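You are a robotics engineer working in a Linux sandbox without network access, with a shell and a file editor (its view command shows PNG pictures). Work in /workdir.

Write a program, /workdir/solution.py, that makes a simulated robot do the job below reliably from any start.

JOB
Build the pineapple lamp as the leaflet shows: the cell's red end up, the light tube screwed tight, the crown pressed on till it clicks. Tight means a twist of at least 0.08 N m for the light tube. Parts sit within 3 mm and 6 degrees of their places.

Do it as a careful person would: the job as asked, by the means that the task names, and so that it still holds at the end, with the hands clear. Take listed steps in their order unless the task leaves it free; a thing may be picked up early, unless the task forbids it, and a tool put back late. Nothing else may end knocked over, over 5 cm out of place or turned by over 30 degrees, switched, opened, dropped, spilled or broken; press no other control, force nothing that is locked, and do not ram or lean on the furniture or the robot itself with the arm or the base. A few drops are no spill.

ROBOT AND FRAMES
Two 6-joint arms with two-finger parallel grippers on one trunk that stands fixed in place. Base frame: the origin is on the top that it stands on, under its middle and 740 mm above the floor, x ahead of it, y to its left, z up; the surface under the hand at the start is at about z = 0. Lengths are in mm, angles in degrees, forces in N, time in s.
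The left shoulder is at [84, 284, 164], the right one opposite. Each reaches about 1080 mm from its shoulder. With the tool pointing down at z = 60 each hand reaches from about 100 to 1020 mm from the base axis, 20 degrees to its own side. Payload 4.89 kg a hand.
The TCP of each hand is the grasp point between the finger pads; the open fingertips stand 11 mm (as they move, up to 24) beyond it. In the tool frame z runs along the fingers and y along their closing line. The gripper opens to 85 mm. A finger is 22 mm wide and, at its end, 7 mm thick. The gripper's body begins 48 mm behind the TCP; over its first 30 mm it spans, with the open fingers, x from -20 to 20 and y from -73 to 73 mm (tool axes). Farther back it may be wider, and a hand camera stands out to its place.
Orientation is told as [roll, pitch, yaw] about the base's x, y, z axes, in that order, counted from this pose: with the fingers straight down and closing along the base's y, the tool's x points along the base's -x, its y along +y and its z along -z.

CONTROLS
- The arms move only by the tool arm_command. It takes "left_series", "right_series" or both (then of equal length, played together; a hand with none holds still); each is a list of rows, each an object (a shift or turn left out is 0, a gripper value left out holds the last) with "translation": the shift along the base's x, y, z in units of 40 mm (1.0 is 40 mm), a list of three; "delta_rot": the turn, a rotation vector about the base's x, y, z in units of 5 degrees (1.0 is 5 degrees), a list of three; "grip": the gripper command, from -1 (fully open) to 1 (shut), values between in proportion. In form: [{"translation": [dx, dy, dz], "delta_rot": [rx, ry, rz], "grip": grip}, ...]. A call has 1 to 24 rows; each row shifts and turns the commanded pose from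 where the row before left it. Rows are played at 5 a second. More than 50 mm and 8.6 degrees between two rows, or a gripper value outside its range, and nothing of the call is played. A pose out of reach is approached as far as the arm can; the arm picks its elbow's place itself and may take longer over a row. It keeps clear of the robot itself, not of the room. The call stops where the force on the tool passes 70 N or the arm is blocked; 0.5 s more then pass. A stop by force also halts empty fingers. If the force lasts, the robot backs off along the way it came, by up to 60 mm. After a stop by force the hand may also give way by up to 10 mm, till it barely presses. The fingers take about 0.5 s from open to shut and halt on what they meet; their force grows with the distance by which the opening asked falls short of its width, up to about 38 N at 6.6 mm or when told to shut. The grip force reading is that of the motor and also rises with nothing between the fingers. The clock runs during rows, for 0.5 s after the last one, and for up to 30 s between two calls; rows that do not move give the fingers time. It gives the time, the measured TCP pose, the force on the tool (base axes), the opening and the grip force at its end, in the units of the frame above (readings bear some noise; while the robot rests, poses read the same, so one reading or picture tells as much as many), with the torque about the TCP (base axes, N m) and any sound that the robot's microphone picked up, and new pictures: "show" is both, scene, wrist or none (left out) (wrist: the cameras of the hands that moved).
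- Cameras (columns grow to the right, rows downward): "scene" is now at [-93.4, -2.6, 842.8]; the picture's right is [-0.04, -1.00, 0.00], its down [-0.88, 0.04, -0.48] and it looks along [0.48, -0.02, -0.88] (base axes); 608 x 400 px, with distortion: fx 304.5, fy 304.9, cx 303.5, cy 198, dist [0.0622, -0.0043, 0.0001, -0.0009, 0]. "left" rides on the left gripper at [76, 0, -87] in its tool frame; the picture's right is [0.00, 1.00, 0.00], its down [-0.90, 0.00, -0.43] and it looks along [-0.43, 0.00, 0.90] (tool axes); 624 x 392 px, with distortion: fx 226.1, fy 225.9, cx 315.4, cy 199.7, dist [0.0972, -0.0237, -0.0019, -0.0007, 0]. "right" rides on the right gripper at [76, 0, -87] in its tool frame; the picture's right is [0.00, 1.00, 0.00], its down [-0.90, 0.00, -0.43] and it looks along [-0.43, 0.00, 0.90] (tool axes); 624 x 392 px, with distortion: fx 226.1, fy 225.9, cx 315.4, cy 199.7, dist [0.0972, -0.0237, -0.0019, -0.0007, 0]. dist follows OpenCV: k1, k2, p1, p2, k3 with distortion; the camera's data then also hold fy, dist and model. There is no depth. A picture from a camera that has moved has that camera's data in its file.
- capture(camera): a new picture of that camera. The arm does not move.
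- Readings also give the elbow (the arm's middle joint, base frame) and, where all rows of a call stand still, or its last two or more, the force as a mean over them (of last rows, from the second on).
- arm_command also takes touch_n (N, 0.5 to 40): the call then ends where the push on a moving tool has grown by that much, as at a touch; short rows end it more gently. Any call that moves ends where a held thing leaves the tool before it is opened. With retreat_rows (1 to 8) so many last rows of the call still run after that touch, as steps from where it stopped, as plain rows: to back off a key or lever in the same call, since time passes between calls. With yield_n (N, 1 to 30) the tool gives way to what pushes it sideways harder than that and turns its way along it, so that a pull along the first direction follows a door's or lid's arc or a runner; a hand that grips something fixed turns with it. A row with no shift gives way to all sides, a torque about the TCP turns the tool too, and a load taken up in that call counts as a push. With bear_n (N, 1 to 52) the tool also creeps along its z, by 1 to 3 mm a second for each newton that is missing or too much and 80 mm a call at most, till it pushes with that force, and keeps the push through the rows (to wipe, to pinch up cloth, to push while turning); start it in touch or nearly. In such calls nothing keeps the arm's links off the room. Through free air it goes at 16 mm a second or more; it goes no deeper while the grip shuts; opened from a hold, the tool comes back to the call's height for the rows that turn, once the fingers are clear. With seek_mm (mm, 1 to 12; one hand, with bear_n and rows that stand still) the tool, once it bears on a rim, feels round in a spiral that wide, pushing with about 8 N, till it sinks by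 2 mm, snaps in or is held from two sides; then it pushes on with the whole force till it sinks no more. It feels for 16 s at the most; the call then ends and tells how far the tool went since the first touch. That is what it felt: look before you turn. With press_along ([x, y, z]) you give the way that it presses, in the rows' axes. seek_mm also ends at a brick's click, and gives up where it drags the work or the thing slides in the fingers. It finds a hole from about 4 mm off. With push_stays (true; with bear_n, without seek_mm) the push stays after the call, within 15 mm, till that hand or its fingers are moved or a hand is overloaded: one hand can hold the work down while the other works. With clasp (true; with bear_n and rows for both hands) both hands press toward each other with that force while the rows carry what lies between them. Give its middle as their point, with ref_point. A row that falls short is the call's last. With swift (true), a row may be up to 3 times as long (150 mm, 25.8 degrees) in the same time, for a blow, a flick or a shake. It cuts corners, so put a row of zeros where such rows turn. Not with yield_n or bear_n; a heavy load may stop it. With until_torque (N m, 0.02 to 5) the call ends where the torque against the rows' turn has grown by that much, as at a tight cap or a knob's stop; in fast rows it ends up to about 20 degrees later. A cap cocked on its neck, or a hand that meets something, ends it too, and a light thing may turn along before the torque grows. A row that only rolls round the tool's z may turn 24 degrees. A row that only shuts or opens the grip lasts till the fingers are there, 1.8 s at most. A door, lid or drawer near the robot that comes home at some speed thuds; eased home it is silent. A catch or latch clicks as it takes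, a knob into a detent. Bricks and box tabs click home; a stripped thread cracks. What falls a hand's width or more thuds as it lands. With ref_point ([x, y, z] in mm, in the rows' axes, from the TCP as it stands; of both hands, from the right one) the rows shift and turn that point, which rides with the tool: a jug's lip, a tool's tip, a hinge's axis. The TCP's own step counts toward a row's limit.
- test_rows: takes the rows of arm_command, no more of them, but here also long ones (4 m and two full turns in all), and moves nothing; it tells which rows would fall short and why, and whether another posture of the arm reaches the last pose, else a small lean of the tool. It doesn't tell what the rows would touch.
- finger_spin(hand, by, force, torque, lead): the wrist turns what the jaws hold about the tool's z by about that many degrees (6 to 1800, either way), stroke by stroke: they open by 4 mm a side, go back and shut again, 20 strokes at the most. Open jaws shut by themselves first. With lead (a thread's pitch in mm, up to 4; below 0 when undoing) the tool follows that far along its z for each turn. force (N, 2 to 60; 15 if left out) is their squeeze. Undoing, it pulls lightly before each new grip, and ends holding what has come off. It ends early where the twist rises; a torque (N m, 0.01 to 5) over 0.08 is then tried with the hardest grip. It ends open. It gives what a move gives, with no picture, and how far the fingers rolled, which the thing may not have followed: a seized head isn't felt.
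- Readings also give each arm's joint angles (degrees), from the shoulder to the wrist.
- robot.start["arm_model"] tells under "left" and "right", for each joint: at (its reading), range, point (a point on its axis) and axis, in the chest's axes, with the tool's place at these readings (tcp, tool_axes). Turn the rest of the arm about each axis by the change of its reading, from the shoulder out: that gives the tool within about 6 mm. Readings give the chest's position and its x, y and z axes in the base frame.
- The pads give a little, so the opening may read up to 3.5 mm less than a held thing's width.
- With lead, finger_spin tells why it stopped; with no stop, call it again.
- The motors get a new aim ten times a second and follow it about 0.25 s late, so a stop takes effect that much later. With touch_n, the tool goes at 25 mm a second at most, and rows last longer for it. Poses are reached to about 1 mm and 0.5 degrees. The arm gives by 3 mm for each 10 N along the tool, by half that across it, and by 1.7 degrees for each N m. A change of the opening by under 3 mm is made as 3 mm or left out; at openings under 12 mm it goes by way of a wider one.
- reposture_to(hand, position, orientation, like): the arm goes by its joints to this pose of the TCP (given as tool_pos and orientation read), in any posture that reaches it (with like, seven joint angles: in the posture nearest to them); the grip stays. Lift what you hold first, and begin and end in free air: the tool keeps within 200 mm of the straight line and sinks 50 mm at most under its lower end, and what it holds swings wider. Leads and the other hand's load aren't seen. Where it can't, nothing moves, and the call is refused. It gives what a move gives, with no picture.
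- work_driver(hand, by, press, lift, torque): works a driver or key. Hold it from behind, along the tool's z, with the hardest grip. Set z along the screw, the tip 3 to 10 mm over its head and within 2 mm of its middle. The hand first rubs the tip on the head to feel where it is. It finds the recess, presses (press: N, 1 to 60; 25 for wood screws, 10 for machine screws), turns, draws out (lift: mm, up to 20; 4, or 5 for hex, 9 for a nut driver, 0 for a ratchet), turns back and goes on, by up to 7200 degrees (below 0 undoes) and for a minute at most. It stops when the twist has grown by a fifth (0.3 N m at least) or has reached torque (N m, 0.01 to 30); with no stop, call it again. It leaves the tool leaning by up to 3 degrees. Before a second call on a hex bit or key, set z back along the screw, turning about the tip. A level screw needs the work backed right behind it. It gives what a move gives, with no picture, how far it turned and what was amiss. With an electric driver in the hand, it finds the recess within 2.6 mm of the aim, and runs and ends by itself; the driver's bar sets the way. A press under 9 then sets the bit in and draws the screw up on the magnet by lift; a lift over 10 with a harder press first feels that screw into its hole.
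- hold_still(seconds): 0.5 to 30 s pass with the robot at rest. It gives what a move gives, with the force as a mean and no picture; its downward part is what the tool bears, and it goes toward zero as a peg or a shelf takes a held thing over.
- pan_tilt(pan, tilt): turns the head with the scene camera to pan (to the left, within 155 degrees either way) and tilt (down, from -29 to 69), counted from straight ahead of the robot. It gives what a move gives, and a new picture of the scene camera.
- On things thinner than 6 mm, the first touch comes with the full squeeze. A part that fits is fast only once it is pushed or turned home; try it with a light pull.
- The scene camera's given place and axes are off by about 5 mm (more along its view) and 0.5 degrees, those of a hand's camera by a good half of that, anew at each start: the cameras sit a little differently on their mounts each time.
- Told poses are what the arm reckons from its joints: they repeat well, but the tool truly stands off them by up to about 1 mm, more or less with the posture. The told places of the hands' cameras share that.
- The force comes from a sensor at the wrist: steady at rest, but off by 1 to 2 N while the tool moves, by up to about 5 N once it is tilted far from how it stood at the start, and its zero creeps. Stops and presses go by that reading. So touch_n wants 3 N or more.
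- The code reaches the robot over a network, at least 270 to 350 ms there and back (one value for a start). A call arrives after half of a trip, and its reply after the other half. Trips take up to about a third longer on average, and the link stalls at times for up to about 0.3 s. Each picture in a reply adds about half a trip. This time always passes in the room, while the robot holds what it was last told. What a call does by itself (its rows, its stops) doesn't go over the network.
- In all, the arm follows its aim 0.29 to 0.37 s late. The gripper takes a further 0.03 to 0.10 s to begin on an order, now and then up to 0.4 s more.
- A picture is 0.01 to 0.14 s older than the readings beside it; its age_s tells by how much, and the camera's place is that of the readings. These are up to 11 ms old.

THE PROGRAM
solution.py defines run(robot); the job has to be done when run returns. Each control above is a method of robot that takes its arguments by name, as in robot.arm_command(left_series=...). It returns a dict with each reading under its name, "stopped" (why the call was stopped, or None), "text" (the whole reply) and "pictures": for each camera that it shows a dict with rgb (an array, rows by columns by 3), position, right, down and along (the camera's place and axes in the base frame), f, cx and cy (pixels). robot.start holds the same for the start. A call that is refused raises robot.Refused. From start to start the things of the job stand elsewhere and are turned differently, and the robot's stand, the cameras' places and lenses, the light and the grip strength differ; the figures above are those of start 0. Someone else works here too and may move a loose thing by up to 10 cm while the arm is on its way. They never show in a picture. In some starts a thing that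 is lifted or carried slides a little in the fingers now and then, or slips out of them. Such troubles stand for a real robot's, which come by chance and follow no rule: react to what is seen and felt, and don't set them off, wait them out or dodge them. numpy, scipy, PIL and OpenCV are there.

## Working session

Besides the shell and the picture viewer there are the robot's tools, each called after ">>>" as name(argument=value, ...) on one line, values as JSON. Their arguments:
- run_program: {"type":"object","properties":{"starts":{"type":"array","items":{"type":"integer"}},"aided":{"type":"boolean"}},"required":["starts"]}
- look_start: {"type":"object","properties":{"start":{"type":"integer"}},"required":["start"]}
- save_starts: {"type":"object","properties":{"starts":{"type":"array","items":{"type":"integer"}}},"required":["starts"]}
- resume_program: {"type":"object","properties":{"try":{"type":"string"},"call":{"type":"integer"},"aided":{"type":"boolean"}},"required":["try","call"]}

Start 0 reads:
time_s: 0.0
left_tool_pos: [568.0, 372.9, 340.5]
left_orientation: [0.0, 0.0, 0.0]
left_contact_force: [0.0, 0.0, 0.0]
left_ft_torque: [0.0, 0.0, 0.0]
left_opening: 85.1
left_grip_force: 0.0
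left_joint angles: [-9.9, 0.0, 0.0, 90.9, 91.0, 90.0, -9.9]
left_elbow: [61.0, 413.0, 589.0]
right_tool_pos: [546.7, -126.4, 256.4]
right_orientation: [0.0, 0.0, 0.0]
right_contact_force: [0.0, 0.0, 0.0]
right_ft_torque: [0.0, 0.0, 0.0]
right_opening: 85.1
right_grip_force: 0.0
right_joint angles: [17.5, 9.4, 0.0, 93.1, 102.5, 90.0, 17.5]
right_elbow: [123.8, -391.8, 583.1]
chest position: [-0.1, 0.1, 163.9]
chest axes: [[1.0, -0.0002, 0.0], [0.0002, 1.0, 0.0], [0.0, 0.0, 1.0]]
head pan, tilt: [-2.3, 61.4]
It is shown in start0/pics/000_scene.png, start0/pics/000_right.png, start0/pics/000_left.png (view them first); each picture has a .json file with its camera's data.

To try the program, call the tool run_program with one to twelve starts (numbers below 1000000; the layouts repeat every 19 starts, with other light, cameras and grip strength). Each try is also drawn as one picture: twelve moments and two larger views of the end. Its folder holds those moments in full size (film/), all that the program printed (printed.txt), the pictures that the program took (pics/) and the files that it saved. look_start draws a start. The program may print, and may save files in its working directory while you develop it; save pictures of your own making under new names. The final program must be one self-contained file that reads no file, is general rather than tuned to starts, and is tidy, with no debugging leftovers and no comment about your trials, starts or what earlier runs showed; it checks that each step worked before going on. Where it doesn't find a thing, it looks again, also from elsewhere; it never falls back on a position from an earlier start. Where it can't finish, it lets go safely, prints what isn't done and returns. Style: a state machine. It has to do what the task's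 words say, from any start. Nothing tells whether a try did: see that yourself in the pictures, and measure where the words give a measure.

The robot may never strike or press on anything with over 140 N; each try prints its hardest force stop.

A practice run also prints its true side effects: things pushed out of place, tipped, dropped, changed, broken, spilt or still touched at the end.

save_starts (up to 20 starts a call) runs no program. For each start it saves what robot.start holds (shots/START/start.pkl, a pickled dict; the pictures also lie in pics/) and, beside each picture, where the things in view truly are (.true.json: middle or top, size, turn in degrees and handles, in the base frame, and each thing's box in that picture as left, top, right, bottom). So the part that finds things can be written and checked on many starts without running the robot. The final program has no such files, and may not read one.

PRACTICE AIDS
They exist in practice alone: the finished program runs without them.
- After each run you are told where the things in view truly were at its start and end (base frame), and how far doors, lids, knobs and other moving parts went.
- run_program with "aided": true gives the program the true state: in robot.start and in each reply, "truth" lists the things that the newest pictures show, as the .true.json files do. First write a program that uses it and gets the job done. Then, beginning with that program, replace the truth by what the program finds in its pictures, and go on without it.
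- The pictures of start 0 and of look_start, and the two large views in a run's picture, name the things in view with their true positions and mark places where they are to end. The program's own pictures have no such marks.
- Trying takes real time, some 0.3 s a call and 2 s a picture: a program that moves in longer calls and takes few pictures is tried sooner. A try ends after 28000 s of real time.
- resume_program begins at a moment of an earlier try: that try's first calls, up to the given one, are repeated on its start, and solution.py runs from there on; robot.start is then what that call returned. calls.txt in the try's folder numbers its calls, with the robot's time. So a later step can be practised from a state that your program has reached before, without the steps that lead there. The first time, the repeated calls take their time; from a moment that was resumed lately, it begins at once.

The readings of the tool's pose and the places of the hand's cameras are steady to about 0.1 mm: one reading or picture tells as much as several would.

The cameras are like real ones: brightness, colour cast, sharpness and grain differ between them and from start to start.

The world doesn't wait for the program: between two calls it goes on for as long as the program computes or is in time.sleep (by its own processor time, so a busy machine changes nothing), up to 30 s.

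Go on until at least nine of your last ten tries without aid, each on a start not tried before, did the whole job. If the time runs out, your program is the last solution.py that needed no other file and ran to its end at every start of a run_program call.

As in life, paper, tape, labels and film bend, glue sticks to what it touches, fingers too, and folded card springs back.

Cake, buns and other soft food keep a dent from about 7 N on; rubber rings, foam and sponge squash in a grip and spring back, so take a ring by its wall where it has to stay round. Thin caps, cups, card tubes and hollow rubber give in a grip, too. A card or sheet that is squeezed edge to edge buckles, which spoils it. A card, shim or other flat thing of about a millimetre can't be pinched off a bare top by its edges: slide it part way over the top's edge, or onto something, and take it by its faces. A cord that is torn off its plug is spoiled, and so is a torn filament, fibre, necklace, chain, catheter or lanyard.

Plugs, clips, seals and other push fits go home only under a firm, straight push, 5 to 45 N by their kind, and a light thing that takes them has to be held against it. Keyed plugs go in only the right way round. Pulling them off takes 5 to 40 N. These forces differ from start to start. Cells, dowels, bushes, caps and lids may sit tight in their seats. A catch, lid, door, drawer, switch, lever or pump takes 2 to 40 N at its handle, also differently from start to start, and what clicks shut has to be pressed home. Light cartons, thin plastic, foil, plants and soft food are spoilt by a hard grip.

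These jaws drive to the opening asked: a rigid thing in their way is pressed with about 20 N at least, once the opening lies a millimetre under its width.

```bash
cd /workdir; ls -laR . | head -50; cat start0/pics/*.json; nproc; free -g; python3 -V; pip list 2>/dev/null
```

```text
.:
total 16
drwxr-xr-x  4 agent agent 4096 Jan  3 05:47 .
drwxr-xr-x 22 root  root  4096 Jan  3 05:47 ..
drwxr-xr-x  2 agent agent 4096 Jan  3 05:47 pics
drwxr-xr-x  3 agent agent 4096 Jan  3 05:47 start0

./pics:
total 8
drwxr-xr-x 2 agent agent 4096 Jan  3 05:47 .
drwxr-xr-x 4 agent agent 4096 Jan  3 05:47 ..

./start0:
total 12
drwxr-xr-x 3 agent agent 4096 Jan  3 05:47 .
drwxr-xr-x 4 agent agent 4096 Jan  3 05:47 ..
drwxr-xr-x 2 agent agent 4096 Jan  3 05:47 pics

./start0/pics:
total 928
drwxr-xr-x 2 agent agent   4096 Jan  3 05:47 .
drwxr-xr-x 3 agent agent   4096 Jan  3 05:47 ..
-rw-r--r-- 1 agent agent    274 Jan  1  1970 000_left.json
-rw-r--r-- 1 agent agent 301104 Jan  1  1970 000_left.png
-rw-r--r-- 1 agent agent    275 Jan  1  1970 000_right.json
-rw-r--r-- 1 agent agent 290700 Jan  1  1970 000_right.png
-rw-r--r-- 1 agent agent    274 Jan  1  1970 000_scene.json
-rw-r--r-- 1 agent agent 333932 Jan  1  1970 000_scene.png
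{"position": [490.9, 371.4, 427.8], "right": [-0.0006, 1.0, -0.0018], "down": [0.9025, 0.0013, 0.4305], "along": [0.4305, -0.0013, -0.9025], "f": 226.1, "cx": 315.4, "cy": 199.7, "fy": 225.9, "dist": [0.0972, -0.0237, -0.0019, -0.0007, 0], "model": "radial", "age_s": 0.025}{"position": [470.1, -126.3, 343.5], "right": [-0.0007, 1.0, -0.0012], "down": [0.9027, 0.0011, 0.4302], "along": [0.4302, -0.0009, -0.9027], "f": 226.1, "cx": 315.4, "cy": 199.7, "fy": 225.9, "dist": [0.0972, -0.0237, -0.0019, -0.0007, 0], "model": "radial", "age_s": 0.048}{"position": [-93.4, -2.6, 842.8], "right": [-0.0408, -0.9992, 0.0], "down": [-0.8775, 0.0359, -0.4782], "along": [0.4778, -0.0195, -0.8782], "f": 304.5, "cx": 303.5, "cy": 198.0, "fy": 304.9, "dist": [0.0622, -0.0043, 0.0001, -0.0009, 0], "model": "radial", "age_s": 0.045}2
               total        used        free      shared  buff/cache   available
Mem:               3           0           3           0           0           3
Swap:              0           0           0
Python 3.13.15
```

View /workdir/start0/pics/000_scene.png

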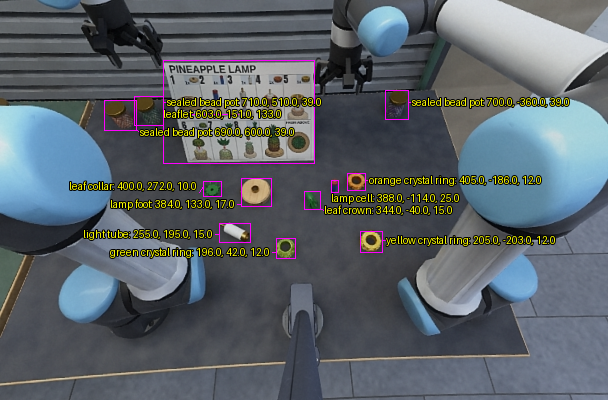

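View /workdir/start0/pics/000_right.png

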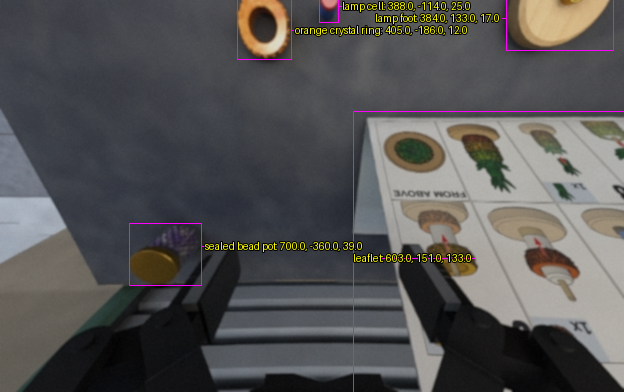

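View /workdir/start0/pics/000_left.png

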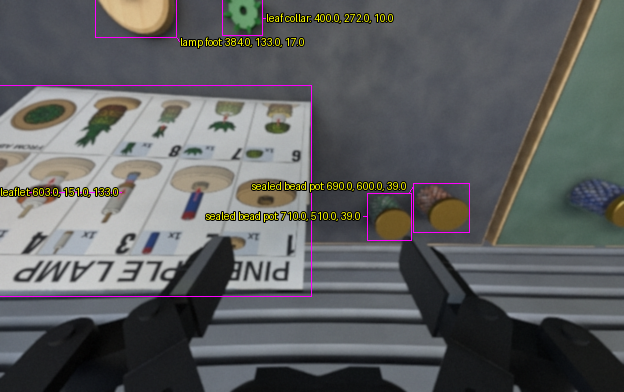

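>>> save_starts(starts=[0,1,2,3,4,5,6,7,8,9,10,11,12,13,14,15,16,17,18,19])

```text
shots/0: start.pkl, pics/000_scene.true.json, pics/000_right.true.json, pics/000_left.true.json
shots/1: start.pkl, pics/000_scene.true.json, pics/000_right.true.json, pics/000_left.true.json
shots/2: start.pkl, pics/000_scene.true.json, pics/000_right.true.json, pics/000_left.true.json
shots/3: start.pkl, pics/000_scene.true.json, pics/000_right.true.json, pics/000_left.true.json
shots/4: start.pkl, pics/000_scene.true.json, pics/000_right.true.json, pics/000_left.true.json
shots/5: start.pkl, pics/000_scene.true.json, pics/000_right.true.json, pics/000_left.true.json
shots/6: start.pkl, pics/000_scene.true.json, pics/000_right.true.json, pics/000_left.true.json
shots/7: start.pkl, pics/000_scene.true.json, pics/000_right.true.json, pics/000_left.true.json
shots/8: start.pkl, pics/000_scene.true.json, pics/000_right.true.json, pics/000_left.true.json
shots/9: start.pkl, pics/000_scene.true.json, pics/000_right.true.json, pics/000_left.true.json
shots/10: start.pkl, pics/000_scene.true.json, pics/000_right.true.json, pics/000_left.true.json
shots/11: start.pkl, pics/000_scene.true.json, pics/000_right.true.json, pics/000_left.true.json
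shots/12: start.pkl, pics/000_scene.true.json, pics/000_right.true.json, pics/000_left.true.json
shots/13: start.pkl, pics/000_scene.true.json, pics/000_right.true.json, pics/000_left.true.json
shots/14: start.pkl, pics/000_scene.true.json, pics/000_right.true.json, pics/000_left.true.json
shots/15: start.pkl, pics/000_scene.true.json, pics/000_right.true.json, pics/000_left.true.json
shots/16: start.pkl, pics/000_scene.true.json, pics/000_right.true.json, pics/000_left.true.json
shots/17: start.pkl, pics/000_scene.true.json, pics/000_right.true.json, pics/000_left.true.json
shots/18: start.pkl, pics/000_scene.true.json, pics/000_right.true.json, pics/000_left.true.json
shots/19: start.pkl, pics/000_scene.true.json, pics/000_right.true.json, pics/000_left.true.json
```

```bash
cd /workdir; ls shots/0/pics; cat shots/0/pics/000_scene.true.json; echo; python3 -c "
import pickle
s=pickle.load(open('shots/0/start.pkl','rb'))
for k,v in s.items():
    if k=='pictures':
        for c,p in v.items(): print(c,{a:(b if a!='rgb' else b.shape) for a,b in p.items()})
    else: print(k,repr(v))
import cv2,scipy,numpy; print(cv2.__version__,scipy.__version__,numpy.__version__)
"; python3 -c "import torch" ; python3 -c "import matplotlib"; python3 -c "import sklearn"; which gcc
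```

```text
000_left.json
000_left.png
000_left.true.json
000_right.json
000_right.png
000_right.true.json
000_scene.json
000_scene.png
000_scene.true.json
{"time_s": 0.0, "things": [{"name": "lamp foot", "centre": [384.0, 133.0, 17.0], "size": [92.0, 92.0, 33.0], "yaw": -9.0, "tilt": 0, "foot_top_z": [0.0, 33.0], "box": [241, 178, 271, 206]}, {"name": "lamp cell", "centre": [388.0, -114.0, 25.0], "size": [18.0, 18.0, 50.0], "yaw": 85.0, "tilt": 0, "foot_top_z": [0.0, 50.0], "box": [331, 180, 338, 192]}, {"name": "orange crystal ring", "centre": [405.0, -186.0, 12.0], "size": [56.0, 56.0, 24.0], "yaw": -75.0, "tilt": 0, "foot_top_z": [0.0, 24.0], "box": [347, 173, 365, 190]}, {"name": "yellow crystal ring", "centre": [205.0, -203.0, 12.0], "size": [58.0, 58.0, 24.0], "yaw": 139.0, "tilt": 0, "foot_top_z": [0.0, 24.0], "box": [360, 231, 382, 252]}, {"name": "green crystal ring", "centre": [196.0, 42.0, 12.0], "size": [55.0, 55.0, 24.0], "yaw": 53.0, "tilt": 0, "foot_top_z": [0.0, 24.0], "box": [276, 238, 295, 258]}, {"name": "leaf collar", "centre": [400.0, 272.0, 10.0], "size": [60.0, 60.0, 20.0], "yaw": -31.0, "tilt": 0, "foot_top_z": [0.0, 20.0], "box": [203, 181, 221, 196]}, {"name": "light tube", "centre": [255.0, 195.0, 15.0], "size": [30.0, 30.0, 94.0], "yaw": 60.0, "tilt": 90, "foot_top_z": [0.0, 31.0], "box": [219, 223, 250, 242]}, {"name": "leaf crown", "centre": [344.0, -40.0, 15.0], "size": [40.0, 35.0, 60.0], "yaw": -71.0, "tilt": 84, "foot_top_z": [-6.0, 35.0], "box": [304, 191, 320, 209]}, {"name": "leaflet", "centre": [603.0, 151.0, 133.0], "size": [420.0, 193.0, 265.0], "yaw": -92.0, "tilt": 0, "foot_top_z": [0.0, 265.0], "box": [163, 60, 314, 163]}, {"name": "sealed bead pot", "centre": [700.0, -360.0, 39.0], "size": [62.0, 62.0, 78.0], "yaw": -90.0, "tilt":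 0, "foot_top_z": [0.0, 78.0], "box": [385, 90, 408, 119]}, {"name": "sealed bead pot", "centre": [710.0, 510.0, 39.0], "size": [62.0, 62.0, 78.0], "yaw": -90.0, "tilt": 0, "foot_top_z": [0.0, 78.0], "box": [134, 96, 163, 125]}, {"name": "sealed bead pot", "centre": [690.0, 600.0, 39.0], "size": [62.0, 62.0, 78.0], "yaw": -90.0, "tilt": 0, "foot_top_z": [0.0, 78.0], "box": [104, 100, 136, 130]}]}
stopped None
text 'time_s: 0.0\nleft_tool_pos: [568.0, 372.9, 340.5]\nleft_orientation: [0.0, 0.0, 0.0]\nleft_contact_force: [0.0, 0.0, 0.0]\nleft_ft_torque: [0.0, 0.0, 0.0]\nleft_opening: 85.1\nleft_grip_force: 0.0\nleft_joint angles: [-9.9, 0.0, 0.0, 90.9, 91.0, 90.0, -9.9]\nleft_elbow: [61.0, 413.0, 589.0]\nright_tool_pos: [546.7, -126.4, 256.4]\nright_orientation: [0.0, 0.0, 0.0]\nright_contact_force: [0.0, 0.0, 0.0]\nright_ft_torque: [0.0, 0.0, 0.0]\nright_opening: 85.1\nright_grip_force: 0.0\nright_joint angles: [17.5, 9.4, 0.0, 93.1, 102.5, 90.0, 17.5]\nright_elbow: [123.8, -391.8, 583.1]\nchest position: [-0.1, 0.1, 163.9]\nchest axes: [[1.0, -0.0002, 0.0], [0.0002, 1.0, 0.0], [0.0, 0.0, 1.0]]\nhead pan, tilt: [-2.3, 61.4]'
time_s 0.0
left_tool_pos [568.0, 372.9, 340.5]
left_orientation [0.0, 0.0, 0.0]
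left_contact_force [0.0, 0.0, 0.0]
left_ft_torque [0.0, 0.0, 0.0]
left_opening 85.1
left_grip_force 0.0
left_joint angles [-9.9, 0.0, 0.0, 90.9, 91.0, 90.0, -9.9]
left_elbow [61.0, 413.0, 589.0]
right_tool_pos [546.7, -126.4, 256.4]
right_orientation [0.0, 0.0, 0.0]
right_contact_force [0.0, 0.0, 0.0]
right_ft_torque [0.0, 0.0, 0.0]
right_opening 85.1
right_grip_force 0.0
right_joint angles [17.5, 9.4, 0.0, 93.1, 102.5, 90.0, 17.5]
right_elbow [123.8, -391.8, 583.1]
chest position [-0.1, 0.1, 163.9]
chest axes [[1.0, -0.0002, 0.0], [0.0002, 1.0, 0.0], [0.0, 0.0, 1.0]]
head pan, tilt [-2.3, 61.4]
scene {'position': array([-93.4,  -2.6, 842.8]), 'right': array([-0.0408, -0.9992,  0.    ]), 'down': array([-0.8775,  0.0359, -0.4782]), 'along': array([ 0.4778, -0.0195, -0.8782]), 'f': 304.5, 'cx': 303.5, 'cy': 198.0, 'fy': 304.9, 'dist': array([ 0.0622, -0.0043,  0.0001, -0.0009,  0.    ]), 'model': 'radial', 'age_s': 0.045, 'rgb': (400, 608, 3)}
right {'position': array([ 470.1, -126.3,  343.5]), 'right': array([-7.0e-04,  1.0e+00, -1.2e-03]), 'down': array([0.9027, 0.0011, 0.4302]), 'along': array([ 4.302e-01, -9.000e-04, -9.027e-01]), 'f': 226.1, 'cx': 315.4, 'cy': 199.7, 'fy': 225.9, 'dist': array([ 0.0972, -0.0237, -0.0019, -0.0007,  0.    ]), 'model': 'radial', 'age_s': 0.048, 'rgb': (392, 624, 3)}
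left {'position': array([490.9, 371.4, 427.8]), 'right': array([-6.0e-04,  1.0e+00, -1.8e-03]), 'down': array([0.9025, 0.0013, 0.4305]), 'along': array([ 0.4305, -0.0013, -0.9025]), 'f': 226.1, 'cx': 315.4, 'cy': 199.7, 'fy': 225.9, 'dist': array([ 0.0972, -0.0237, -0.0019, -0.0007,  0.    ]), 'model': 'radial', 'age_s': 0.025, 'rgb': (392, 624, 3)}
arm_model {'left': {'at': [-9.92, 0.02, 0.0, 90.91, 90.96, 90.0, -9.91], 'range': [[-170.0, 170.0], [-95.0, 112.0], [0.0, 0.0], [2.0, 164.0], [-66.0, 273.0], [-170.0, 170.0], [-175.0, 175.0]], 'point': [[60.0, 420.0, 0.0], [83.8, 284.1, 0.0], [83.8, 284.1, 0.0], [61.3, 413.1, 425.0], [447.4, 480.7, 418.7], [469.3, 355.6, 418.7], [567.9, 372.8, 318.8]], 'axis': [[0.0, 0.0, -1.0], [-0.1723, 0.985, 0.0], [0.0, 0.0, 0.0], [-0.1723, 0.985, 0.0], [0.1723, -0.985, 0.0], [0.985, 0.1723, 0.0006], [-0.0006, -0.0001, 1.0]], 'slides': [False, False, False, False, False, False, False], 'tcp': [567.9, 372.8, 176.7], 'tool_axes': [[-1.0, -0.0001, -0.0006], [-0.0001, 1.0, 0.0001], [0.0006, 0.0001, -1.0]]}, 'right': {'at': [17.47, 9.43, 0.0, 93.08, 102.53, 89.98, 17.45], 'range': [[-170.0, 170.0], [-95.0, 112.0], [0.0, 0.0], [2.0, 164.0], [-66.0, 273.0], [-170.0, 170.0], [-175.0, 175.0]], 'point': [[60.0, -420.0, 0.0], [18.6, -288.4, 0.0], [18.6, -288.4, 0.0], [124.3, -392.4, 419.3], [489.4, -277.6, 334.3], [451.2, -156.4, 334.3], [546.7, -126.3, 234.4]], 'axis': [[0.0, 0.0, 1.0], [-0.3002, 0.9539, 0.0], [0.0, 0.0, 0.0], [-0.3002, 0.9539, 0.0], [0.3002, -0.9539, 0.0], [-0.9539, -0.3002, -0.0003], [0.0002, 0.0005, -1.0]], 'slides': [False, False, False, False, False, False, False], 'tcp': [546.7, -126.3, 92.3], 'tool_axes': [[-1.0, -0.0002, -0.0002], [-0.0002, 1.0, 0.0005], [0.0002, 0.0005, -1.0]]}}
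4.12.0 1.16.1 2.3.5Traceback (most recent call last):
  File "<string>", line 1, in <module>
    import torch
ModuleNotFoundError: No module named 'torch'
Traceback (most recent call last):
  File "<string>", line 1, in <module>
    import matplotlib
ModuleNotFoundError: No module named 'matplotlib'
Traceback (most recent call last):
  File "<string>", line 1, in <module>
    import sklearn
ModuleNotFoundError: No module named 'sklearn'
which: no gcc in (/usr/local/sbin:/usr/local/bin:/usr/sbin:/usr/bin:/sbin:/bin)
```

```bash
cd /workdir; mkdir -p v; python3 -c "
import json,pickle,cv2,numpy as np
ims=[]
for s in range(20):
    d=json.load(open(f'shots/{s}/pics/000_scene.true.json'))
    st=pickle.load(open(f'shots/{s}/start.pkl','rb'))
    print('START',s,st['left_tool_pos'],st['right_tool_pos'],st['head pan, tilt'],st['chest position'],st['pictures']['scene']['position'],st['pictures']['scene']['f'],st['pictures']['left']['f'],st['pictures']['left']['rgb'].shape,st['pictures']['scene']['rgb'].shape)
    for t in d['things']: print('   ',t['name'],t['centre'],t['size'],t['yaw'],t['tilt'],t['foot_top_z'])
    ims.append(st['pictures']['scene']['rgb'][:,:,::-1])
for k in range(0,20,6):
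    a=ims[k:k+6]
    while len(a)<6: a.append(a[0]*0)
    cv2.imwrite(f'v/m{k}.png',np.vstack([np.hstack(a[i:i+2]) for i in (0,2,4)]))
"
```

```text
START 0 [568.0, 372.9, 340.5] [546.7, -126.4, 256.4] [-2.3, 61.4] [-0.1, 0.1, 163.9] [-93.4  -2.6 842.8] 304.5 226.1 (392, 624, 3) (400, 608, 3)
    lamp foot [384.0, 133.0, 17.0] [92.0, 92.0, 33.0] -9.0 0 [0.0, 33.0]
    lamp cell [388.0, -114.0, 25.0] [18.0, 18.0, 50.0] 85.0 0 [0.0, 50.0]
    orange crystal ring [405.0, -186.0, 12.0] [56.0, 56.0, 24.0] -75.0 0 [0.0, 24.0]
    yellow crystal ring [205.0, -203.0, 12.0] [58.0, 58.0, 24.0] 139.0 0 [0.0, 24.0]
    green crystal ring [196.0, 42.0, 12.0] [55.0, 55.0, 24.0] 53.0 0 [0.0, 24.0]
    leaf collar [400.0, 272.0, 10.0] [60.0, 60.0, 20.0] -31.0 0 [0.0, 20.0]
    light tube [255.0, 195.0, 15.0] [30.0, 30.0, 94.0] 60.0 90 [0.0, 31.0]
    leaf crown [344.0, -40.0, 15.0] [40.0, 35.0, 60.0] -71.0 84 [-6.0, 35.0]
    leaflet [603.0, 151.0, 133.0] [420.0, 193.0, 265.0] -92.0 0 [0.0, 265.0]
    sealed bead pot [700.0, -360.0, 39.0] [62.0, 62.0, 78.0] -90.0 0 [0.0, 78.0]
    sealed bead pot [710.0, 510.0, 39.0] [62.0, 62.0, 78.0] -90.0 0 [0.0, 78.0]
    sealed bead pot [690.0, 600.0, 39.0] [62.0, 62.0, 78.0] -90.0 0 [0.0, 78.0]
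START 1 [513.6, 381.8, 305.4] [546.1, -127.4, 274.3] [7.6, 64.6] [-0.1, 0.0, 164.0] [-97.9   8.3 839.2] 288.1 226.1 (392, 624, 3) (400, 608, 3)
    lamp foot [172.0, 205.0, 17.0] [92.0, 92.0, 33.0] -100.0 0 [0.0, 33.0]
    lamp cell [292.0, 6.0, 25.0] [18.0, 18.0, 50.0] -111.0 0 [0.0, 50.0]
    orange crystal ring [386.0, 15.0, 12.0] [56.0, 56.0, 24.0] -165.0 0 [0.0, 24.0]
    yellow crystal ring [197.0, 21.0, 12.0] [58.0, 58.0, 24.0] -154.0 0 [0.0, 24.0]
    green crystal ring [347.0, 104.0, 12.0] [55.0, 55.0, 24.0] 46.0 0 [0.0, 24.0]
    leaf collar [402.0, 256.0, 10.0] [60.0, 60.0, 20.0] -89.0 0 [0.0, 20.0]
    light tube [275.0, -167.0, 15.0] [30.0, 30.0, 94.0] -174.0 90 [0.0, 31.0]
    leaf crown [420.0, -233.0, 15.0] [40.0, 35.0, 60.0] 148.0 84 [-6.0, 35.0]
    leaflet [632.0, 85.0, 133.0] [420.0, 193.0, 265.0] -97.0 0 [0.0, 265.0]
    sealed bead pot [710.0, 410.0, 39.0] [62.0, 62.0, 78.0] -90.0 0 [0.0, 78.0]
    sealed bead pot [690.0, 500.0, 39.0] [62.0, 62.0, 78.0] -90.0 0 [0.0, 78.0]
    sealed bead pot [700.0, -460.0, 39.0] [62.0, 62.0, 78.0] -90.0 0 [0.0, 78.0]
START 2 [489.3, 509.6, 310.3] [560.5, -26.8, 323.6] [6.1, 65.7] [-0.1, 0.0, 164.1] [-99.1   6.5 838. ] 275.4 226.1 (392, 624, 3) (400, 608, 3)
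    lamp foot [131.0, 62.0, 17.0] [92.0, 92.0, 33.0] -98.0 0 [0.0, 33.0]
    lamp cell [327.0, 180.0, 25.0] [18.0, 18.0, 50.0] -154.0 0 [0.0, 50.0]
    orange crystal ring [215.0, -124.0, 12.0] [56.0, 56.0, 24.0] 127.0 0 [0.0, 24.0]
    yellow crystal ring [16.0, -96.0, 12.0] [58.0, 58.0, 24.0] 97.0 0 [0.0, 24.0]
    green crystal ring [312.0, 106.0, 12.0] [55.0, 55.0, 24.0] -77.0 0 [0.0, 24.0]
    leaf collar [234.0, 200.0, 10.0] [60.0, 60.0, 20.0] 140.0 0 [0.0, 20.0]
    light tube [104.0, 179.0, 15.0] [30.0, 30.0, 94.0] 126.0 90 [0.0, 31.0]
    leaf crown [300.0, -9.0, 15.0] [40.0, 35.0, 60.0] 36.0 84 [-6.0, 35.0]
    sealed bead pot [610.0, 510.0, 39.0] [62.0, 62.0, 78.0] -90.0 0 [0.0, 78.0]
    sealed bead pot [590.0, 600.0, 39.0] [62.0, 62.0, 78.0] -90.0 0 [0.0, 78.0]
    leaflet [527.0, 179.0, 133.0] [420.0, 193.0, 265.0] -101.0 0 [0.0, 265.0]
    sealed bead pot [600.0, -360.0, 39.0] [62.0, 62.0, 78.0] -90.0 0 [0.0, 78.0]
START 3 [639.2, 280.6, 251.0] [543.4, -292.1, 296.8] [15.3, 59.2] [-0.1, -0.0, 164.0] [-93.   18.4 845.5] 269.6 226.1 (392, 624, 3) (400, 608, 3)
    lamp foot [278.0, 67.0, 17.0] [92.0, 92.0, 33.0] 81.0 0 [0.0, 33.0]
    orange crystal ring [249.0, -211.0, 12.0] [56.0, 56.0, 24.0] -37.0 0 [0.0, 24.0]
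    yellow crystal ring [380.0, 32.0, 12.0] [58.0, 58.0, 24.0] 85.0 0 [0.0, 24.0]
    green crystal ring [175.0, -50.0, 12.0] [55.0, 55.0, 24.0] 45.0 0 [0.0, 24.0]
    leaf collar [293.0, 210.0, 10.0] [60.0, 60.0, 20.0] 121.0 0 [0.0, 20.0]
    light tube [155.0, 121.0, 15.0] [30.0, 30.0, 94.0] 178.0 90 [0.0, 31.0]
    leaf crown [265.0, -64.0, 15.0] [40.0, 35.0, 60.0] -18.0 84 [-6.0, 35.0]
    sealed bead pot [660.0, 460.0, 39.0] [62.0, 62.0, 78.0] -90.0 0 [0.0, 78.0]
    leaflet [532.0, 88.0, 133.0] [420.0, 193.0, 265.0] -90.0 0 [0.0, 265.0]
    sealed bead pot [650.0, -410.0, 39.0] [62.0, 62.0, 78.0] -90.0 0 [0.0, 78.0]
    sealed bead pot [640.0, 550.0, 39.0] [62.0, 62.0, 78.0] -90.0 0 [0.0, 78.0]
START 4 [492.4, 360.4, 304.4] [586.1, -177.0, 326.9] [-2.4, 62.3] [0.0, -0.2, 163.9] [-94.5  -2.7 841.8] 302.9 226.1 (392, 624, 3) (400, 608, 3)
    lamp foot [398.0, 204.0, 17.0] [92.0, 92.0, 33.0] -145.0 0 [0.0, 33.0]
    lamp cell [223.0, 267.0, 25.0] [18.0, 18.0, 50.0] -131.0 0 [0.0, 50.0]
    orange crystal ring [265.0, -29.0, 12.0] [56.0, 56.0, 24.0] -80.0 0 [0.0, 24.0]
    yellow crystal ring [385.0, -74.0, 12.0] [58.0, 58.0, 24.0] 176.0 0 [0.0, 24.0]
    green crystal ring [461.0, -178.0, 12.0] [55.0, 55.0, 24.0] -118.0 0 [0.0, 24.0]
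    leaf collar [259.0, 114.0, 10.0] [60.0, 60.0, 20.0] 132.0 0 [0.0, 20.0]
    light tube [363.0, 71.0, 15.0] [30.0, 30.0, 94.0] -56.0 90 [0.0, 31.0]
    leaf crown [360.0, -175.0, 15.0] [40.0, 35.0, 60.0] -125.0 84 [-6.0, 35.0]
    sealed bead pot [710.0, 410.0, 39.0] [62.0, 62.0, 78.0] -90.0 0 [0.0, 78.0]
    sealed bead pot [690.0, 500.0, 39.0] [62.0, 62.0, 78.0] -90.0 0 [0.0, 78.0]
    leaflet [622.0, 95.0, 133.0] [420.0, 193.0, 265.0] -89.0 0 [0.0, 265.0]
    sealed bead pot [700.0, -460.0, 39.0] [62.0, 62.0, 78.0] -90.0 0 [0.0, 78.0]
START 5 [641.1, 90.4, 251.1] [503.1, -447.3, 310.6] [-9.7, 67.3] [-0.0, 0.2, 163.9] [-101.6  -10.   836.4] 300.5 226.1 (392, 624, 3) (400, 608, 3)
    lamp foot [178.0, 85.0, 17.0] [92.0, 92.0, 33.0] 66.0 0 [0.0, 33.0]
    lamp cell [114.0, 224.0, 25.0] [18.0, 18.0, 50.0] -120.0 0 [0.0, 50.0]
    yellow crystal ring [308.0, 63.0, 12.0] [58.0, 58.0, 24.0] -107.0 0 [0.0, 24.0]
    green crystal ring [240.0, -165.0, 12.0] [55.0, 55.0, 24.0] 21.0 0 [0.0, 24.0]
    leaf collar [355.0, 201.0, 10.0] [60.0, 60.0, 20.0] 8.0 0 [0.0, 20.0]
    light tube [331.0, -20.0, 15.0] [30.0, 30.0, 94.0] -167.0 90 [0.0, 31.0]
    leaf crown [387.0, -196.0, 15.0] [40.0, 35.0, 60.0] -167.0 84 [-6.0, 35.0]
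    leaflet [558.0, -3.0, 133.0] [420.0, 193.0, 265.0] -93.0 0 [0.0, 265.0]
    sealed bead pot [600.0, -460.0, 39.0] [62.0, 62.0, 78.0] -90.0 0 [0.0, 78.0]
    sealed bead pot [610.0, 410.0, 39.0] [62.0, 62.0, 78.0] -90.0 0 [0.0, 78.0]
START 6 [557.8, 228.4, 306.1] [591.9, -168.7, 318.1] [7.8, 67.8] [-0.1, 0.2, 163.9] [-102.1    7.9  835.8] 224.2 226.1 (392, 624, 3) (400, 608, 3)
    lamp foot [305.0, 81.0, 17.0] [92.0, 92.0, 33.0] 134.0 0 [0.0, 33.0]
    lamp cell [206.0, 118.0, 25.0] [18.0, 18.0, 50.0] -72.0 0 [0.0, 50.0]
    orange crystal ring [421.0, -331.0, 12.0] [56.0, 56.0, 24.0] -119.0 0 [0.0, 24.0]
    yellow crystal ring [302.0, -136.0, 12.0] [58.0, 58.0, 24.0] 152.0 0 [0.0, 24.0]
    green crystal ring [265.0, -49.0, 12.0] [55.0, 55.0, 24.0] 7.0 0 [0.0, 24.0]
    leaf collar [429.0, 4.0, 10.0] [60.0, 60.0, 20.0] -125.0 0 [0.0, 20.0]
    light tube [243.0, 256.0, 15.0] [30.0, 30.0, 94.0] 145.0 90 [0.0, 31.0]
    leaf crown [110.0, -247.0, 15.0] [40.0, 35.0, 60.0] 159.0 84 [-6.0, 35.0]
    leaflet [616.0, 38.0, 133.0] [420.0, 193.0, 265.0] -86.0 0 [0.0, 265.0]
    sealed bead pot [710.0, 410.0, 39.0] [62.0, 62.0, 78.0] -90.0 0 [0.0, 78.0]
    sealed bead pot [690.0, 500.0, 39.0] [62.0, 62.0, 78.0] -90.0 0 [0.0, 78.0]
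    sealed bead pot [700.0, -460.0, 39.0] [62.0, 62.0, 78.0] -90.0 0 [0.0, 78.0]
START 7 [558.2, 510.0, 303.7] [474.5, 6.9, 257.6] [13.5, 67.4] [-0.1, 0.2, 164.0] [-102.6   13.7  836.2] 286.4 226.1 (392, 624, 3) (400, 608, 3)
    lamp foot [297.0, 126.0, 17.0] [92.0, 92.0, 33.0] 52.0 0 [0.0, 33.0]
    lamp cell [335.0, 336.0, 25.0] [18.0, 18.0, 50.0] -158.0 0 [0.0, 50.0]
    orange crystal ring [255.0, -157.0, 12.0] [56.0, 56.0, 24.0] 111.0 0 [0.0, 24.0]
    yellow crystal ring [359.0, -1.0, 12.0] [58.0, 58.0, 24.0] 38.0 0 [0.0, 24.0]
    green crystal ring [355.0, 256.0, 12.0] [55.0, 55.0, 24.0] -140.0 0 [0.0, 24.0]
    leaf collar [167.0, 109.0, 10.0] [60.0, 60.0, 20.0] -103.0 0 [0.0, 20.0]
    leaf crown [89.0, 48.0, 15.0] [40.0, 35.0, 60.0] 169.0 84 [-6.0, 35.0]
    sealed bead pot [660.0, 560.0, 39.0] [62.0, 62.0, 78.0] -90.0 0 [0.0, 78.0]
    leaflet [554.0, 223.0, 133.0] [420.0, 193.0, 265.0] -93.0 0 [0.0, 265.0]
    sealed bead pot [640.0, 650.0, 39.0] [62.0, 62.0, 78.0] -90.0 0 [0.0, 78.0]
    sealed bead pot [650.0, -310.0, 39.0] [62.0, 62.0, 78.0] -90.0 0 [0.0, 78.0]
START 8 [535.4, 264.2, 247.8] [609.0, -253.9, 331.0] [15.6, 67.1] [-0.1, 0.0, 163.9] [-102.8   16.   836.6] 275.6 226.1 (392, 624, 3) (400, 608, 3)
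    lamp foot [136.0, -119.0, 17.0] [92.0, 92.0, 33.0] 94.0 0 [0.0, 33.0]
    lamp cell [447.0, -70.0, 25.0] [18.0, 18.0, 50.0] 103.0 0 [0.0, 50.0]
    orange crystal ring [297.0, -164.0, 12.0] [56.0, 56.0, 24.0] -68.0 0 [0.0, 24.0]
    yellow crystal ring [332.0, 188.0, 12.0] [58.0, 58.0, 24.0] -5.0 0 [0.0, 24.0]
    green crystal ring [310.0, 50.0, 12.0] [55.0, 55.0, 24.0] -112.0 0 [0.0, 24.0]
    leaf collar [402.0, 14.0, 10.0] [60.0, 60.0, 20.0] -60.0 0 [0.0, 20.0]
    light tube [360.0, 391.0, 15.0] [30.0, 30.0, 94.0] 144.0 90 [0.0, 31.0]
    leaf crown [213.0, 192.0, 15.0] [40.0, 35.0, 60.0] 109.0 84 [-6.0, 35.0]
    leaflet [637.0, 84.0, 133.0] [420.0, 193.0, 265.0] -86.0 0 [0.0, 265.0]
    sealed bead pot [700.0, -360.0, 39.0] [62.0, 62.0, 78.0] -90.0 0 [0.0, 78.0]
    sealed bead pot [710.0, 510.0, 39.0] [62.0, 62.0, 78.0] -90.0 0 [0.0, 78.0]
    sealed bead pot [690.0, 600.0, 39.0] [62.0, 62.0, 78.0] -90.0 0 [0.0, 78.0]
START 9 [639.3, 277.5, 309.6] [539.8, -154.2, 307.3] [3.0, 63.4] [0.1, -0.2, 164.0] [-95.8   3.4 840.5] 313.4 226.1 (392, 624, 3) (400, 608, 3)
    lamp foot [199.0, 112.0, 17.0] [92.0, 92.0, 33.0] 8.0 0 [0.0, 33.0]
    lamp cell [350.0, 59.0, 25.0] [18.0, 18.0, 50.0] 129.0 0 [0.0, 50.0]
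    orange crystal ring [400.0, -72.0, 12.0] [56.0, 56.0, 24.0] 104.0 0 [0.0, 24.0]
    yellow crystal ring [276.0, 233.0, 12.0] [58.0, 58.0, 24.0] -159.0 0 [0.0, 24.0]
    green crystal ring [418.0, -221.0, 12.0] [55.0, 55.0, 24.0] 94.0 0 [0.0, 24.0]
    leaf collar [447.0, 313.0, 10.0] [60.0, 60.0, 20.0] 125.0 0 [0.0, 20.0]
    light tube [378.0, 174.0, 15.0] [30.0, 30.0, 94.0] 3.0 90 [0.0, 31.0]
    leaf crown [156.0, 6.0, 15.0] [40.0, 35.0, 60.0] -139.0 84 [-6.0, 35.0]
    leaflet [608.0, 97.0, 133.0] [420.0, 193.0, 265.0] -89.0 0 [0.0, 265.0]
    sealed bead pot [710.0, 510.0, 39.0] [62.0, 62.0, 78.0] -90.0 0 [0.0, 78.0]
    sealed bead pot [700.0, -360.0, 39.0] [62.0, 62.0, 78.0] -90.0 0 [0.0, 78.0]
    sealed bead pot [690.0, 600.0, 39.0] [62.0, 62.0, 78.0] -90.0 0 [0.0, 78.0]
START 10 [488.4, 565.2, 250.4] [387.9, 24.6, 252.4] [12.7, 63.4] [-0.1, -0.1, 164.0] [-97.3  14.1 840.5] 260.7 226.1 (392, 624, 3) (400, 608, 3)
    lamp foot [2.0, 128.0, 17.0] [92.0, 92.0, 33.0] 109.0 0 [0.0, 33.0]
    lamp cell [142.0, 299.0, 25.0] [18.0, 18.0, 50.0] -12.0 0 [0.0, 50.0]
    orange crystal ring [258.0, 136.0, 12.0] [56.0, 56.0, 24.0] -119.0 0 [0.0, 24.0]
    yellow crystal ring [235.0, -144.0, 12.0] [58.0, 58.0, 24.0] 156.0 0 [0.0, 24.0]
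    green crystal ring [154.0, 62.0, 12.0] [55.0, 55.0, 24.0] -33.0 0 [0.0, 24.0]
    leaf collar [264.0, -2.0, 10.0] [60.0, 60.0, 20.0] -116.0 0 [0.0, 20.0]
    light tube [351.0, 262.0, 15.0] [30.0, 30.0, 94.0] 48.0 90 [0.0, 31.0]
    leaf crown [107.0, -30.0, 15.0] [40.0, 35.0, 60.0] 145.0 84 [-6.0, 35.0]
    leaflet [443.0, -38.0, 133.0] [420.0, 193.0, 265.0] -91.0 0 [0.0, 265.0]
    sealed bead pot [540.0, 600.0, 39.0] [62.0, 62.0, 78.0] -90.0 0 [0.0, 78.0]
    sealed bead pot [560.0, 510.0, 39.0] [62.0, 62.0, 78.0] -90.0 0 [0.0, 78.0]
    sealed bead pot [530.0, 880.0, 39.0] [62.0, 62.0, 78.0] -90.0 0 [0.0, 78.0]
START 11 [551.8, 560.7, 305.3] [474.7, 9.4, 264.4] [17.0, 64.1] [-0.2, -0.1, 164.0] [-99.4  18.5 839.8] 235.2 226.1 (392, 624, 3) (400, 608, 3)
    lamp foot [122.0, 83.0, 17.0] [92.0, 92.0, 33.0] 109.0 0 [0.0, 33.0]
    lamp cell [269.0, 117.0, 25.0] [18.0, 18.0, 50.0] 131.0 0 [0.0, 50.0]
    orange crystal ring [251.0, -186.0, 12.0] [56.0, 56.0, 24.0] 53.0 0 [0.0, 24.0]
    yellow crystal ring [278.0, 29.0, 12.0] [58.0, 58.0, 24.0] 48.0 0 [0.0, 24.0]
    green crystal ring [111.0, -62.0, 12.0] [55.0, 55.0, 24.0] 119.0 0 [0.0, 24.0]
    leaf collar [141.0, 243.0, 10.0] [60.0, 60.0, 20.0] 16.0 0 [0.0, 20.0]
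    leaf crown [26.0, -162.0, 15.0] [40.0, 35.0, 60.0] 48.0 84 [-6.0, 35.0]
    leaflet [456.0, 155.0, 133.0] [420.0, 193.0, 265.0] -93.0 0 [0.0, 265.0]
    sealed bead pot [540.0, 600.0, 39.0] [62.0, 62.0, 78.0] -90.0 0 [0.0, 78.0]
    sealed bead pot [560.0, 510.0, 39.0] [62.0, 62.0, 78.0] -90.0 0 [0.0, 78.0]
    sealed bead pot [530.0, 880.0, 39.0] [62.0, 62.0, 78.0] -90.0 0 [0.0, 78.0]
    sealed bead pot [550.0, -360.0, 39.0] [62.0, 62.0, 78.0] -90.0 0 [0.0, 78.0]
START 12 [531.5, 180.2, 261.8] [544.4, -239.7, 269.1] [-5.4, 64.3] [0.0, -0.1, 164.0] [-97.2  -5.9 839.6] 277.3 226.1 (392, 624, 3) (400, 608, 3)
    lamp foot [242.0, -59.0, 17.0] [92.0, 92.0, 33.0] -177.0 0 [0.0, 33.0]
    lamp cell [237.0, 229.0, 25.0] [18.0, 18.0, 50.0] 125.0 0 [0.0, 50.0]
    orange crystal ring [384.0, 124.0, 12.0] [56.0, 56.0, 24.0] 10.0 0 [0.0, 24.0]
    yellow crystal ring [228.0, -168.0, 12.0] [58.0, 58.0, 24.0] -135.0 0 [0.0, 24.0]
    green crystal ring [347.0, -13.0, 12.0] [55.0, 55.0, 24.0] 78.0 0 [0.0, 24.0]
    leaf collar [196.0, 106.0, 10.0] [60.0, 60.0, 20.0] 43.0 0 [0.0, 20.0]
    light tube [451.0, -3.0, 15.0] [30.0, 30.0, 94.0] -127.0 90 [0.0, 31.0]
    leaf crown [305.0, -279.0, 15.0] [40.0, 35.0, 60.0] 20.0 84 [-6.0, 35.0]
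    leaflet [630.0, -35.0, 133.0] [420.0, 193.0, 265.0] -94.0 0 [0.0, 265.0]
    sealed bead pot [700.0, -460.0, 39.0] [62.0, 62.0, 78.0] -90.0 0 [0.0, 78.0]
    sealed bead pot [710.0, 410.0, 39.0] [62.0, 62.0, 78.0] -90.0 0 [0.0, 78.0]
    sealed bead pot [690.0, 500.0, 39.0] [62.0, 62.0, 78.0] -90.0 0 [0.0, 78.0]
START 13 [556.0, 221.5, 280.3] [560.8, -212.4, 351.7] [-4.2, 69.2] [-0.2, 0.0, 163.8] [-103.6   -4.1  834.3] 265.5 226.1 (392, 624, 3) (400, 608, 3)
    lamp foot [303.0, 259.0, 17.0] [92.0, 92.0, 33.0] -160.0 0 [0.0, 33.0]
    lamp cell [133.0, 247.0, 25.0] [18.0, 18.0, 50.0] -62.0 0 [0.0, 50.0]
    orange crystal ring [373.0, -200.0, 12.0] [56.0, 56.0, 24.0] 83.0 0 [0.0, 24.0]
    yellow crystal ring [30.0, -146.0, 12.0] [58.0, 58.0, 24.0] -101.0 0 [0.0, 24.0]
    green crystal ring [286.0, -264.0, 12.0] [55.0, 55.0, 24.0] 88.0 0 [0.0, 24.0]
    leaf collar [241.0, 126.0, 10.0] [60.0, 60.0, 20.0] 141.0 0 [0.0, 20.0]
    light tube [270.0, -106.0, 15.0] [30.0, 30.0, 94.0] -92.0 90 [0.0, 31.0]
    leaf crown [132.0, -254.0, 15.0] [40.0, 35.0, 60.0] -117.0 84 [-6.0, 35.0]
    sealed bead pot [610.0, 410.0, 39.0] [62.0, 62.0, 78.0] -90.0 0 [0.0, 78.0]
    leaflet [525.0, -36.0, 133.0] [420.0, 193.0, 265.0] -90.0 0 [0.0, 265.0]
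    sealed bead pot [590.0, 500.0, 39.0] [62.0, 62.0, 78.0] -90.0 0 [0.0, 78.0]
    sealed bead pot [600.0, -460.0, 39.0] [62.0, 62.0, 78.0] -90.0 0 [0.0, 78.0]
START 14 [609.5, 340.1, 246.4] [540.0, -151.0, 307.7] [-27.0, 60.2] [-0.2, -0.0, 163.9] [-99.2 -31.  844.3] 297.6 226.1 (392, 624, 3) (400, 608, 3)
    lamp foot [185.0, 136.0, 17.0] [92.0, 92.0, 33.0] -73.0 0 [0.0, 33.0]
    lamp cell [286.0, -11.0, 25.0] [18.0, 18.0, 50.0] -141.0 0 [0.0, 50.0]
    orange crystal ring [403.0, -136.0, 12.0] [56.0, 56.0, 24.0] -105.0 0 [0.0, 24.0]
    yellow crystal ring [409.0, -294.0, 12.0] [58.0, 58.0, 24.0] -171.0 0 [0.0, 24.0]
    green crystal ring [417.0, 18.0, 12.0] [55.0, 55.0, 24.0] 55.0 0 [0.0, 24.0]
    leaf collar [302.0, -317.0, 10.0] [60.0, 60.0, 20.0] -119.0 0 [0.0, 20.0]
    light tube [299.0, 126.0, 15.0] [30.0, 30.0, 94.0] -98.0 90 [0.0, 31.0]
    leaf crown [266.0, -127.0, 15.0] [40.0, 35.0, 60.0] 148.0 84 [-6.0, 35.0]
    sealed bead pot [690.0, 400.0, 39.0] [62.0, 62.0, 78.0] -90.0 0 [0.0, 78.0]
    sealed bead pot [710.0, 310.0, 39.0] [62.0, 62.0, 78.0] -90.0 0 [0.0, 78.0]
    leaflet [634.0, -40.0, 133.0] [420.0, 193.0, 265.0] -95.0 0 [0.0, 265.0]
    sealed bead pot [680.0, 680.0, 39.0] [62.0, 62.0, 78.0] -90.0 0 [0.0, 78.0]
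START 15 [366.5, 548.4, 266.3] [385.4, 53.2, 313.2] [2.5, 65.9] [0.0, 0.1, 163.9] [-99.1   2.6 837.8] 256.8 226.1 (392, 624, 3) (400, 608, 3)
    lamp foot [224.0, 212.0, 17.0] [92.0, 92.0, 33.0] -170.0 0 [0.0, 33.0]
    lamp cell [254.0, 339.0, 25.0] [18.0, 18.0, 50.0] 147.0 0 [0.0, 50.0]
    orange crystal ring [273.0, -211.0, 12.0] [56.0, 56.0, 24.0] 85.0 0 [0.0, 24.0]
    yellow crystal ring [102.0, 158.0, 12.0] [58.0, 58.0, 24.0] 70.0 0 [0.0, 24.0]
    green crystal ring [221.0, 59.0, 12.0] [55.0, 55.0, 24.0] -176.0 0 [0.0, 24.0]
    leaf collar [407.0, 199.0, 10.0] [60.0, 60.0, 20.0] 174.0 0 [0.0, 20.0]
    light tube [305.0, 395.0, 15.0] [30.0, 30.0, 94.0] 172.0 90 [0.0, 31.0]
    leaf crown [335.0, -26.0, 15.0] [40.0, 35.0, 60.0] -94.0 84 [-6.0, 35.0]
    leaflet [608.0, 150.0, 133.0] [420.0, 193.0, 265.0] -93.0 0 [0.0, 265.0]
    sealed bead pot [640.0, 650.0, 39.0] [62.0, 62.0, 78.0] -90.0 0 [0.0, 78.0]
    sealed bead pot [660.0, 560.0, 39.0] [62.0, 62.0, 78.0] -90.0 0 [0.0, 78.0]
START 16 [549.4, 114.1, 346.0] [521.3, -320.3, 324.1] [-7.7, 62.3] [0.0, 0.2, 164.0] [-94.9  -8.8 841.8] 267.8 226.1 (392, 624, 3) (400, 608, 3)
    lamp foot [152.0, 6.0, 17.0] [92.0, 92.0, 33.0] -169.0 0 [0.0, 33.0]
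    lamp cell [120.0, 154.0, 25.0] [18.0, 18.0, 50.0] -85.0 0 [0.0, 50.0]
    orange crystal ring [124.0, -255.0, 12.0] [56.0, 56.0, 24.0] 107.0 0 [0.0, 24.0]
    yellow crystal ring [329.0, 8.0, 12.0] [58.0, 58.0, 24.0] 116.0 0 [0.0, 24.0]
    green crystal ring [207.0, -127.0, 12.0] [55.0, 55.0, 24.0] -85.0 0 [0.0, 24.0]
    leaf collar [336.0, 148.0, 10.0] [60.0, 60.0, 20.0] -10.0 0 [0.0, 20.0]
    light tube [276.0, 261.0, 15.0] [30.0, 30.0, 94.0] -119.0 90 [0.0, 31.0]
    leaf crown [345.0, -128.0, 15.0] [40.0, 35.0, 60.0] 59.0 84 [-6.0, 35.0]
    leaflet [552.0, -26.0, 133.0] [420.0, 193.0, 265.0] -93.0 0 [0.0, 265.0]
    sealed bead pot [650.0, -410.0, 39.0] [62.0, 62.0, 78.0] -90.0 0 [0.0, 78.0]
START 17 [472.5, 474.5, 287.9] [559.6, -33.3, 250.6] [14.1, 65.0] [0.0, -0.1, 163.8] [-99.8  15.2 838.8] 312.2 226.1 (392, 624, 3) (400, 608, 3)
    lamp foot [231.0, 35.0, 17.0] [92.0, 92.0, 33.0] 34.0 0 [0.0, 33.0]
    lamp cell [312.0, 163.0, 25.0] [18.0, 18.0, 50.0] -142.0 0 [0.0, 50.0]
    orange crystal ring [202.0, -105.0, 12.0] [56.0, 56.0, 24.0] -26.0 0 [0.0, 24.0]
    yellow crystal ring [445.0, -90.0, 12.0] [58.0, 58.0, 24.0] 148.0 0 [0.0, 24.0]
    green crystal ring [241.0, 314.0, 12.0] [55.0, 55.0, 24.0] 11.0 0 [0.0, 24.0]
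    leaf collar [414.0, 142.0, 10.0] [60.0, 60.0, 20.0] -94.0 0 [0.0, 20.0]
    light tube [347.0, 278.0, 15.0] [30.0, 30.0, 94.0] -39.0 90 [0.0, 31.0]
    leaf crown [248.0, 182.0, 15.0] [40.0, 35.0, 60.0] 172.0 84 [-6.0, 35.0]
    leaflet [600.0, 206.0, 133.0] [420.0, 193.0, 265.0] -78.0 0 [0.0, 265.0]
    sealed bead pot [660.0, 560.0, 39.0] [62.0, 62.0, 78.0] -90.0 0 [0.0, 78.0]
    sealed bead pot [640.0, 650.0, 39.0] [62.0, 62.0, 78.0] -90.0 0 [0.0, 78.0]
    sealed bead pot [650.0, -310.0, 39.0] [62.0, 62.0, 78.0] -90.0 0 [0.0, 78.0]
START 18 [526.0, 365.3, 346.3] [551.2, -102.2, 314.7] [4.7, 63.1] [-0.2, -0.1, 163.8] [-94.7   5.5 839.1] 315.8 226.1 (392, 624, 3) (400, 608, 3)
    lamp foot [224.0, 121.0, 17.0] [92.0, 92.0, 33.0] -104.0 0 [0.0, 33.0]
    lamp cell [-6.0, 83.0, 25.0] [18.0, 18.0, 50.0] -97.0 0 [0.0, 50.0]
    orange crystal ring [209.0, -228.0, 12.0] [56.0, 56.0, 24.0] -162.0 0 [0.0, 24.0]
    yellow crystal ring [32.0, 214.0, 12.0] [58.0, 58.0, 24.0] 130.0 0 [0.0, 24.0]
    green crystal ring [121.0, -10.0, 12.0] [55.0, 55.0, 24.0] -72.0 0 [0.0, 24.0]
    light tube [102.0, 137.0, 15.0] [30.0, 30.0, 94.0] -175.0 90 [0.0, 31.0]
    leaf crown [210.0, -135.0, 15.0] [40.0, 35.0, 60.0] 28.0 84 [-6.0, 35.0]
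    leaflet [427.0, 16.0, 133.0] [420.0, 193.0, 265.0] -91.0 0 [0.0, 265.0]
    sealed bead pot [560.0, 510.0, 39.0] [62.0, 62.0, 78.0] -90.0 0 [0.0, 78.0]
    sealed bead pot [550.0, -360.0, 39.0] [62.0, 62.0, 78.0] -90.0 0 [0.0, 78.0]
    sealed bead pot [540.0, 600.0, 39.0] [62.0, 62.0, 78.0] -90.0 0 [0.0, 78.0]
START 19 [660.7, 362.3, 311.2] [555.4, -79.1, 313.9] [3.9, 64.6] [-0.1, -0.1, 164.1] [-97.4   4.3 839.3] 312.1 226.1 (392, 624, 3) (400, 608, 3)
    lamp foot [384.0, 133.0, 17.0] [92.0, 92.0, 33.0] -9.0 0 [0.0, 33.0]
    lamp cell [388.0, -114.0, 25.0] [18.0, 18.0, 50.0] 85.0 0 [0.0, 50.0]
    orange crystal ring [405.0, -186.0, 12.0] [56.0, 56.0, 24.0] -75.0 0 [0.0, 24.0]
    yellow crystal ring [205.0, -203.0, 12.0] [58.0, 58.0, 24.0] 139.0 0 [0.0, 24.0]
    green crystal ring [196.0, 42.0, 12.0] [55.0, 55.0, 24.0] 53.0 0 [0.0, 24.0]
    leaf collar [400.0, 272.0, 10.0] [60.0, 60.0, 20.0] -31.0 0 [0.0, 20.0]
    light tube [255.0, 195.0, 15.0] [30.0, 30.0, 94.0] 60.0 90 [0.0, 31.0]
    leaf crown [344.0, -40.0, 15.0] [40.0, 35.0, 60.0] -71.0 84 [-6.0, 35.0]
    sealed bead pot [710.0, 510.0, 39.0] [62.0, 62.0, 78.0] -90.0 0 [0.0, 78.0]
    leaflet [603.0, 151.0, 133.0] [420.0, 193.0, 265.0] -92.0 0 [0.0, 265.0]
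    sealed bead pot [690.0, 600.0, 39.0] [62.0, 62.0, 78.0] -90.0 0 [0.0, 78.0]
    sealed bead pot [700.0, -360.0, 39.0] [62.0, 62.0, 78.0] -90.0 0 [0.0, 78.0]
```

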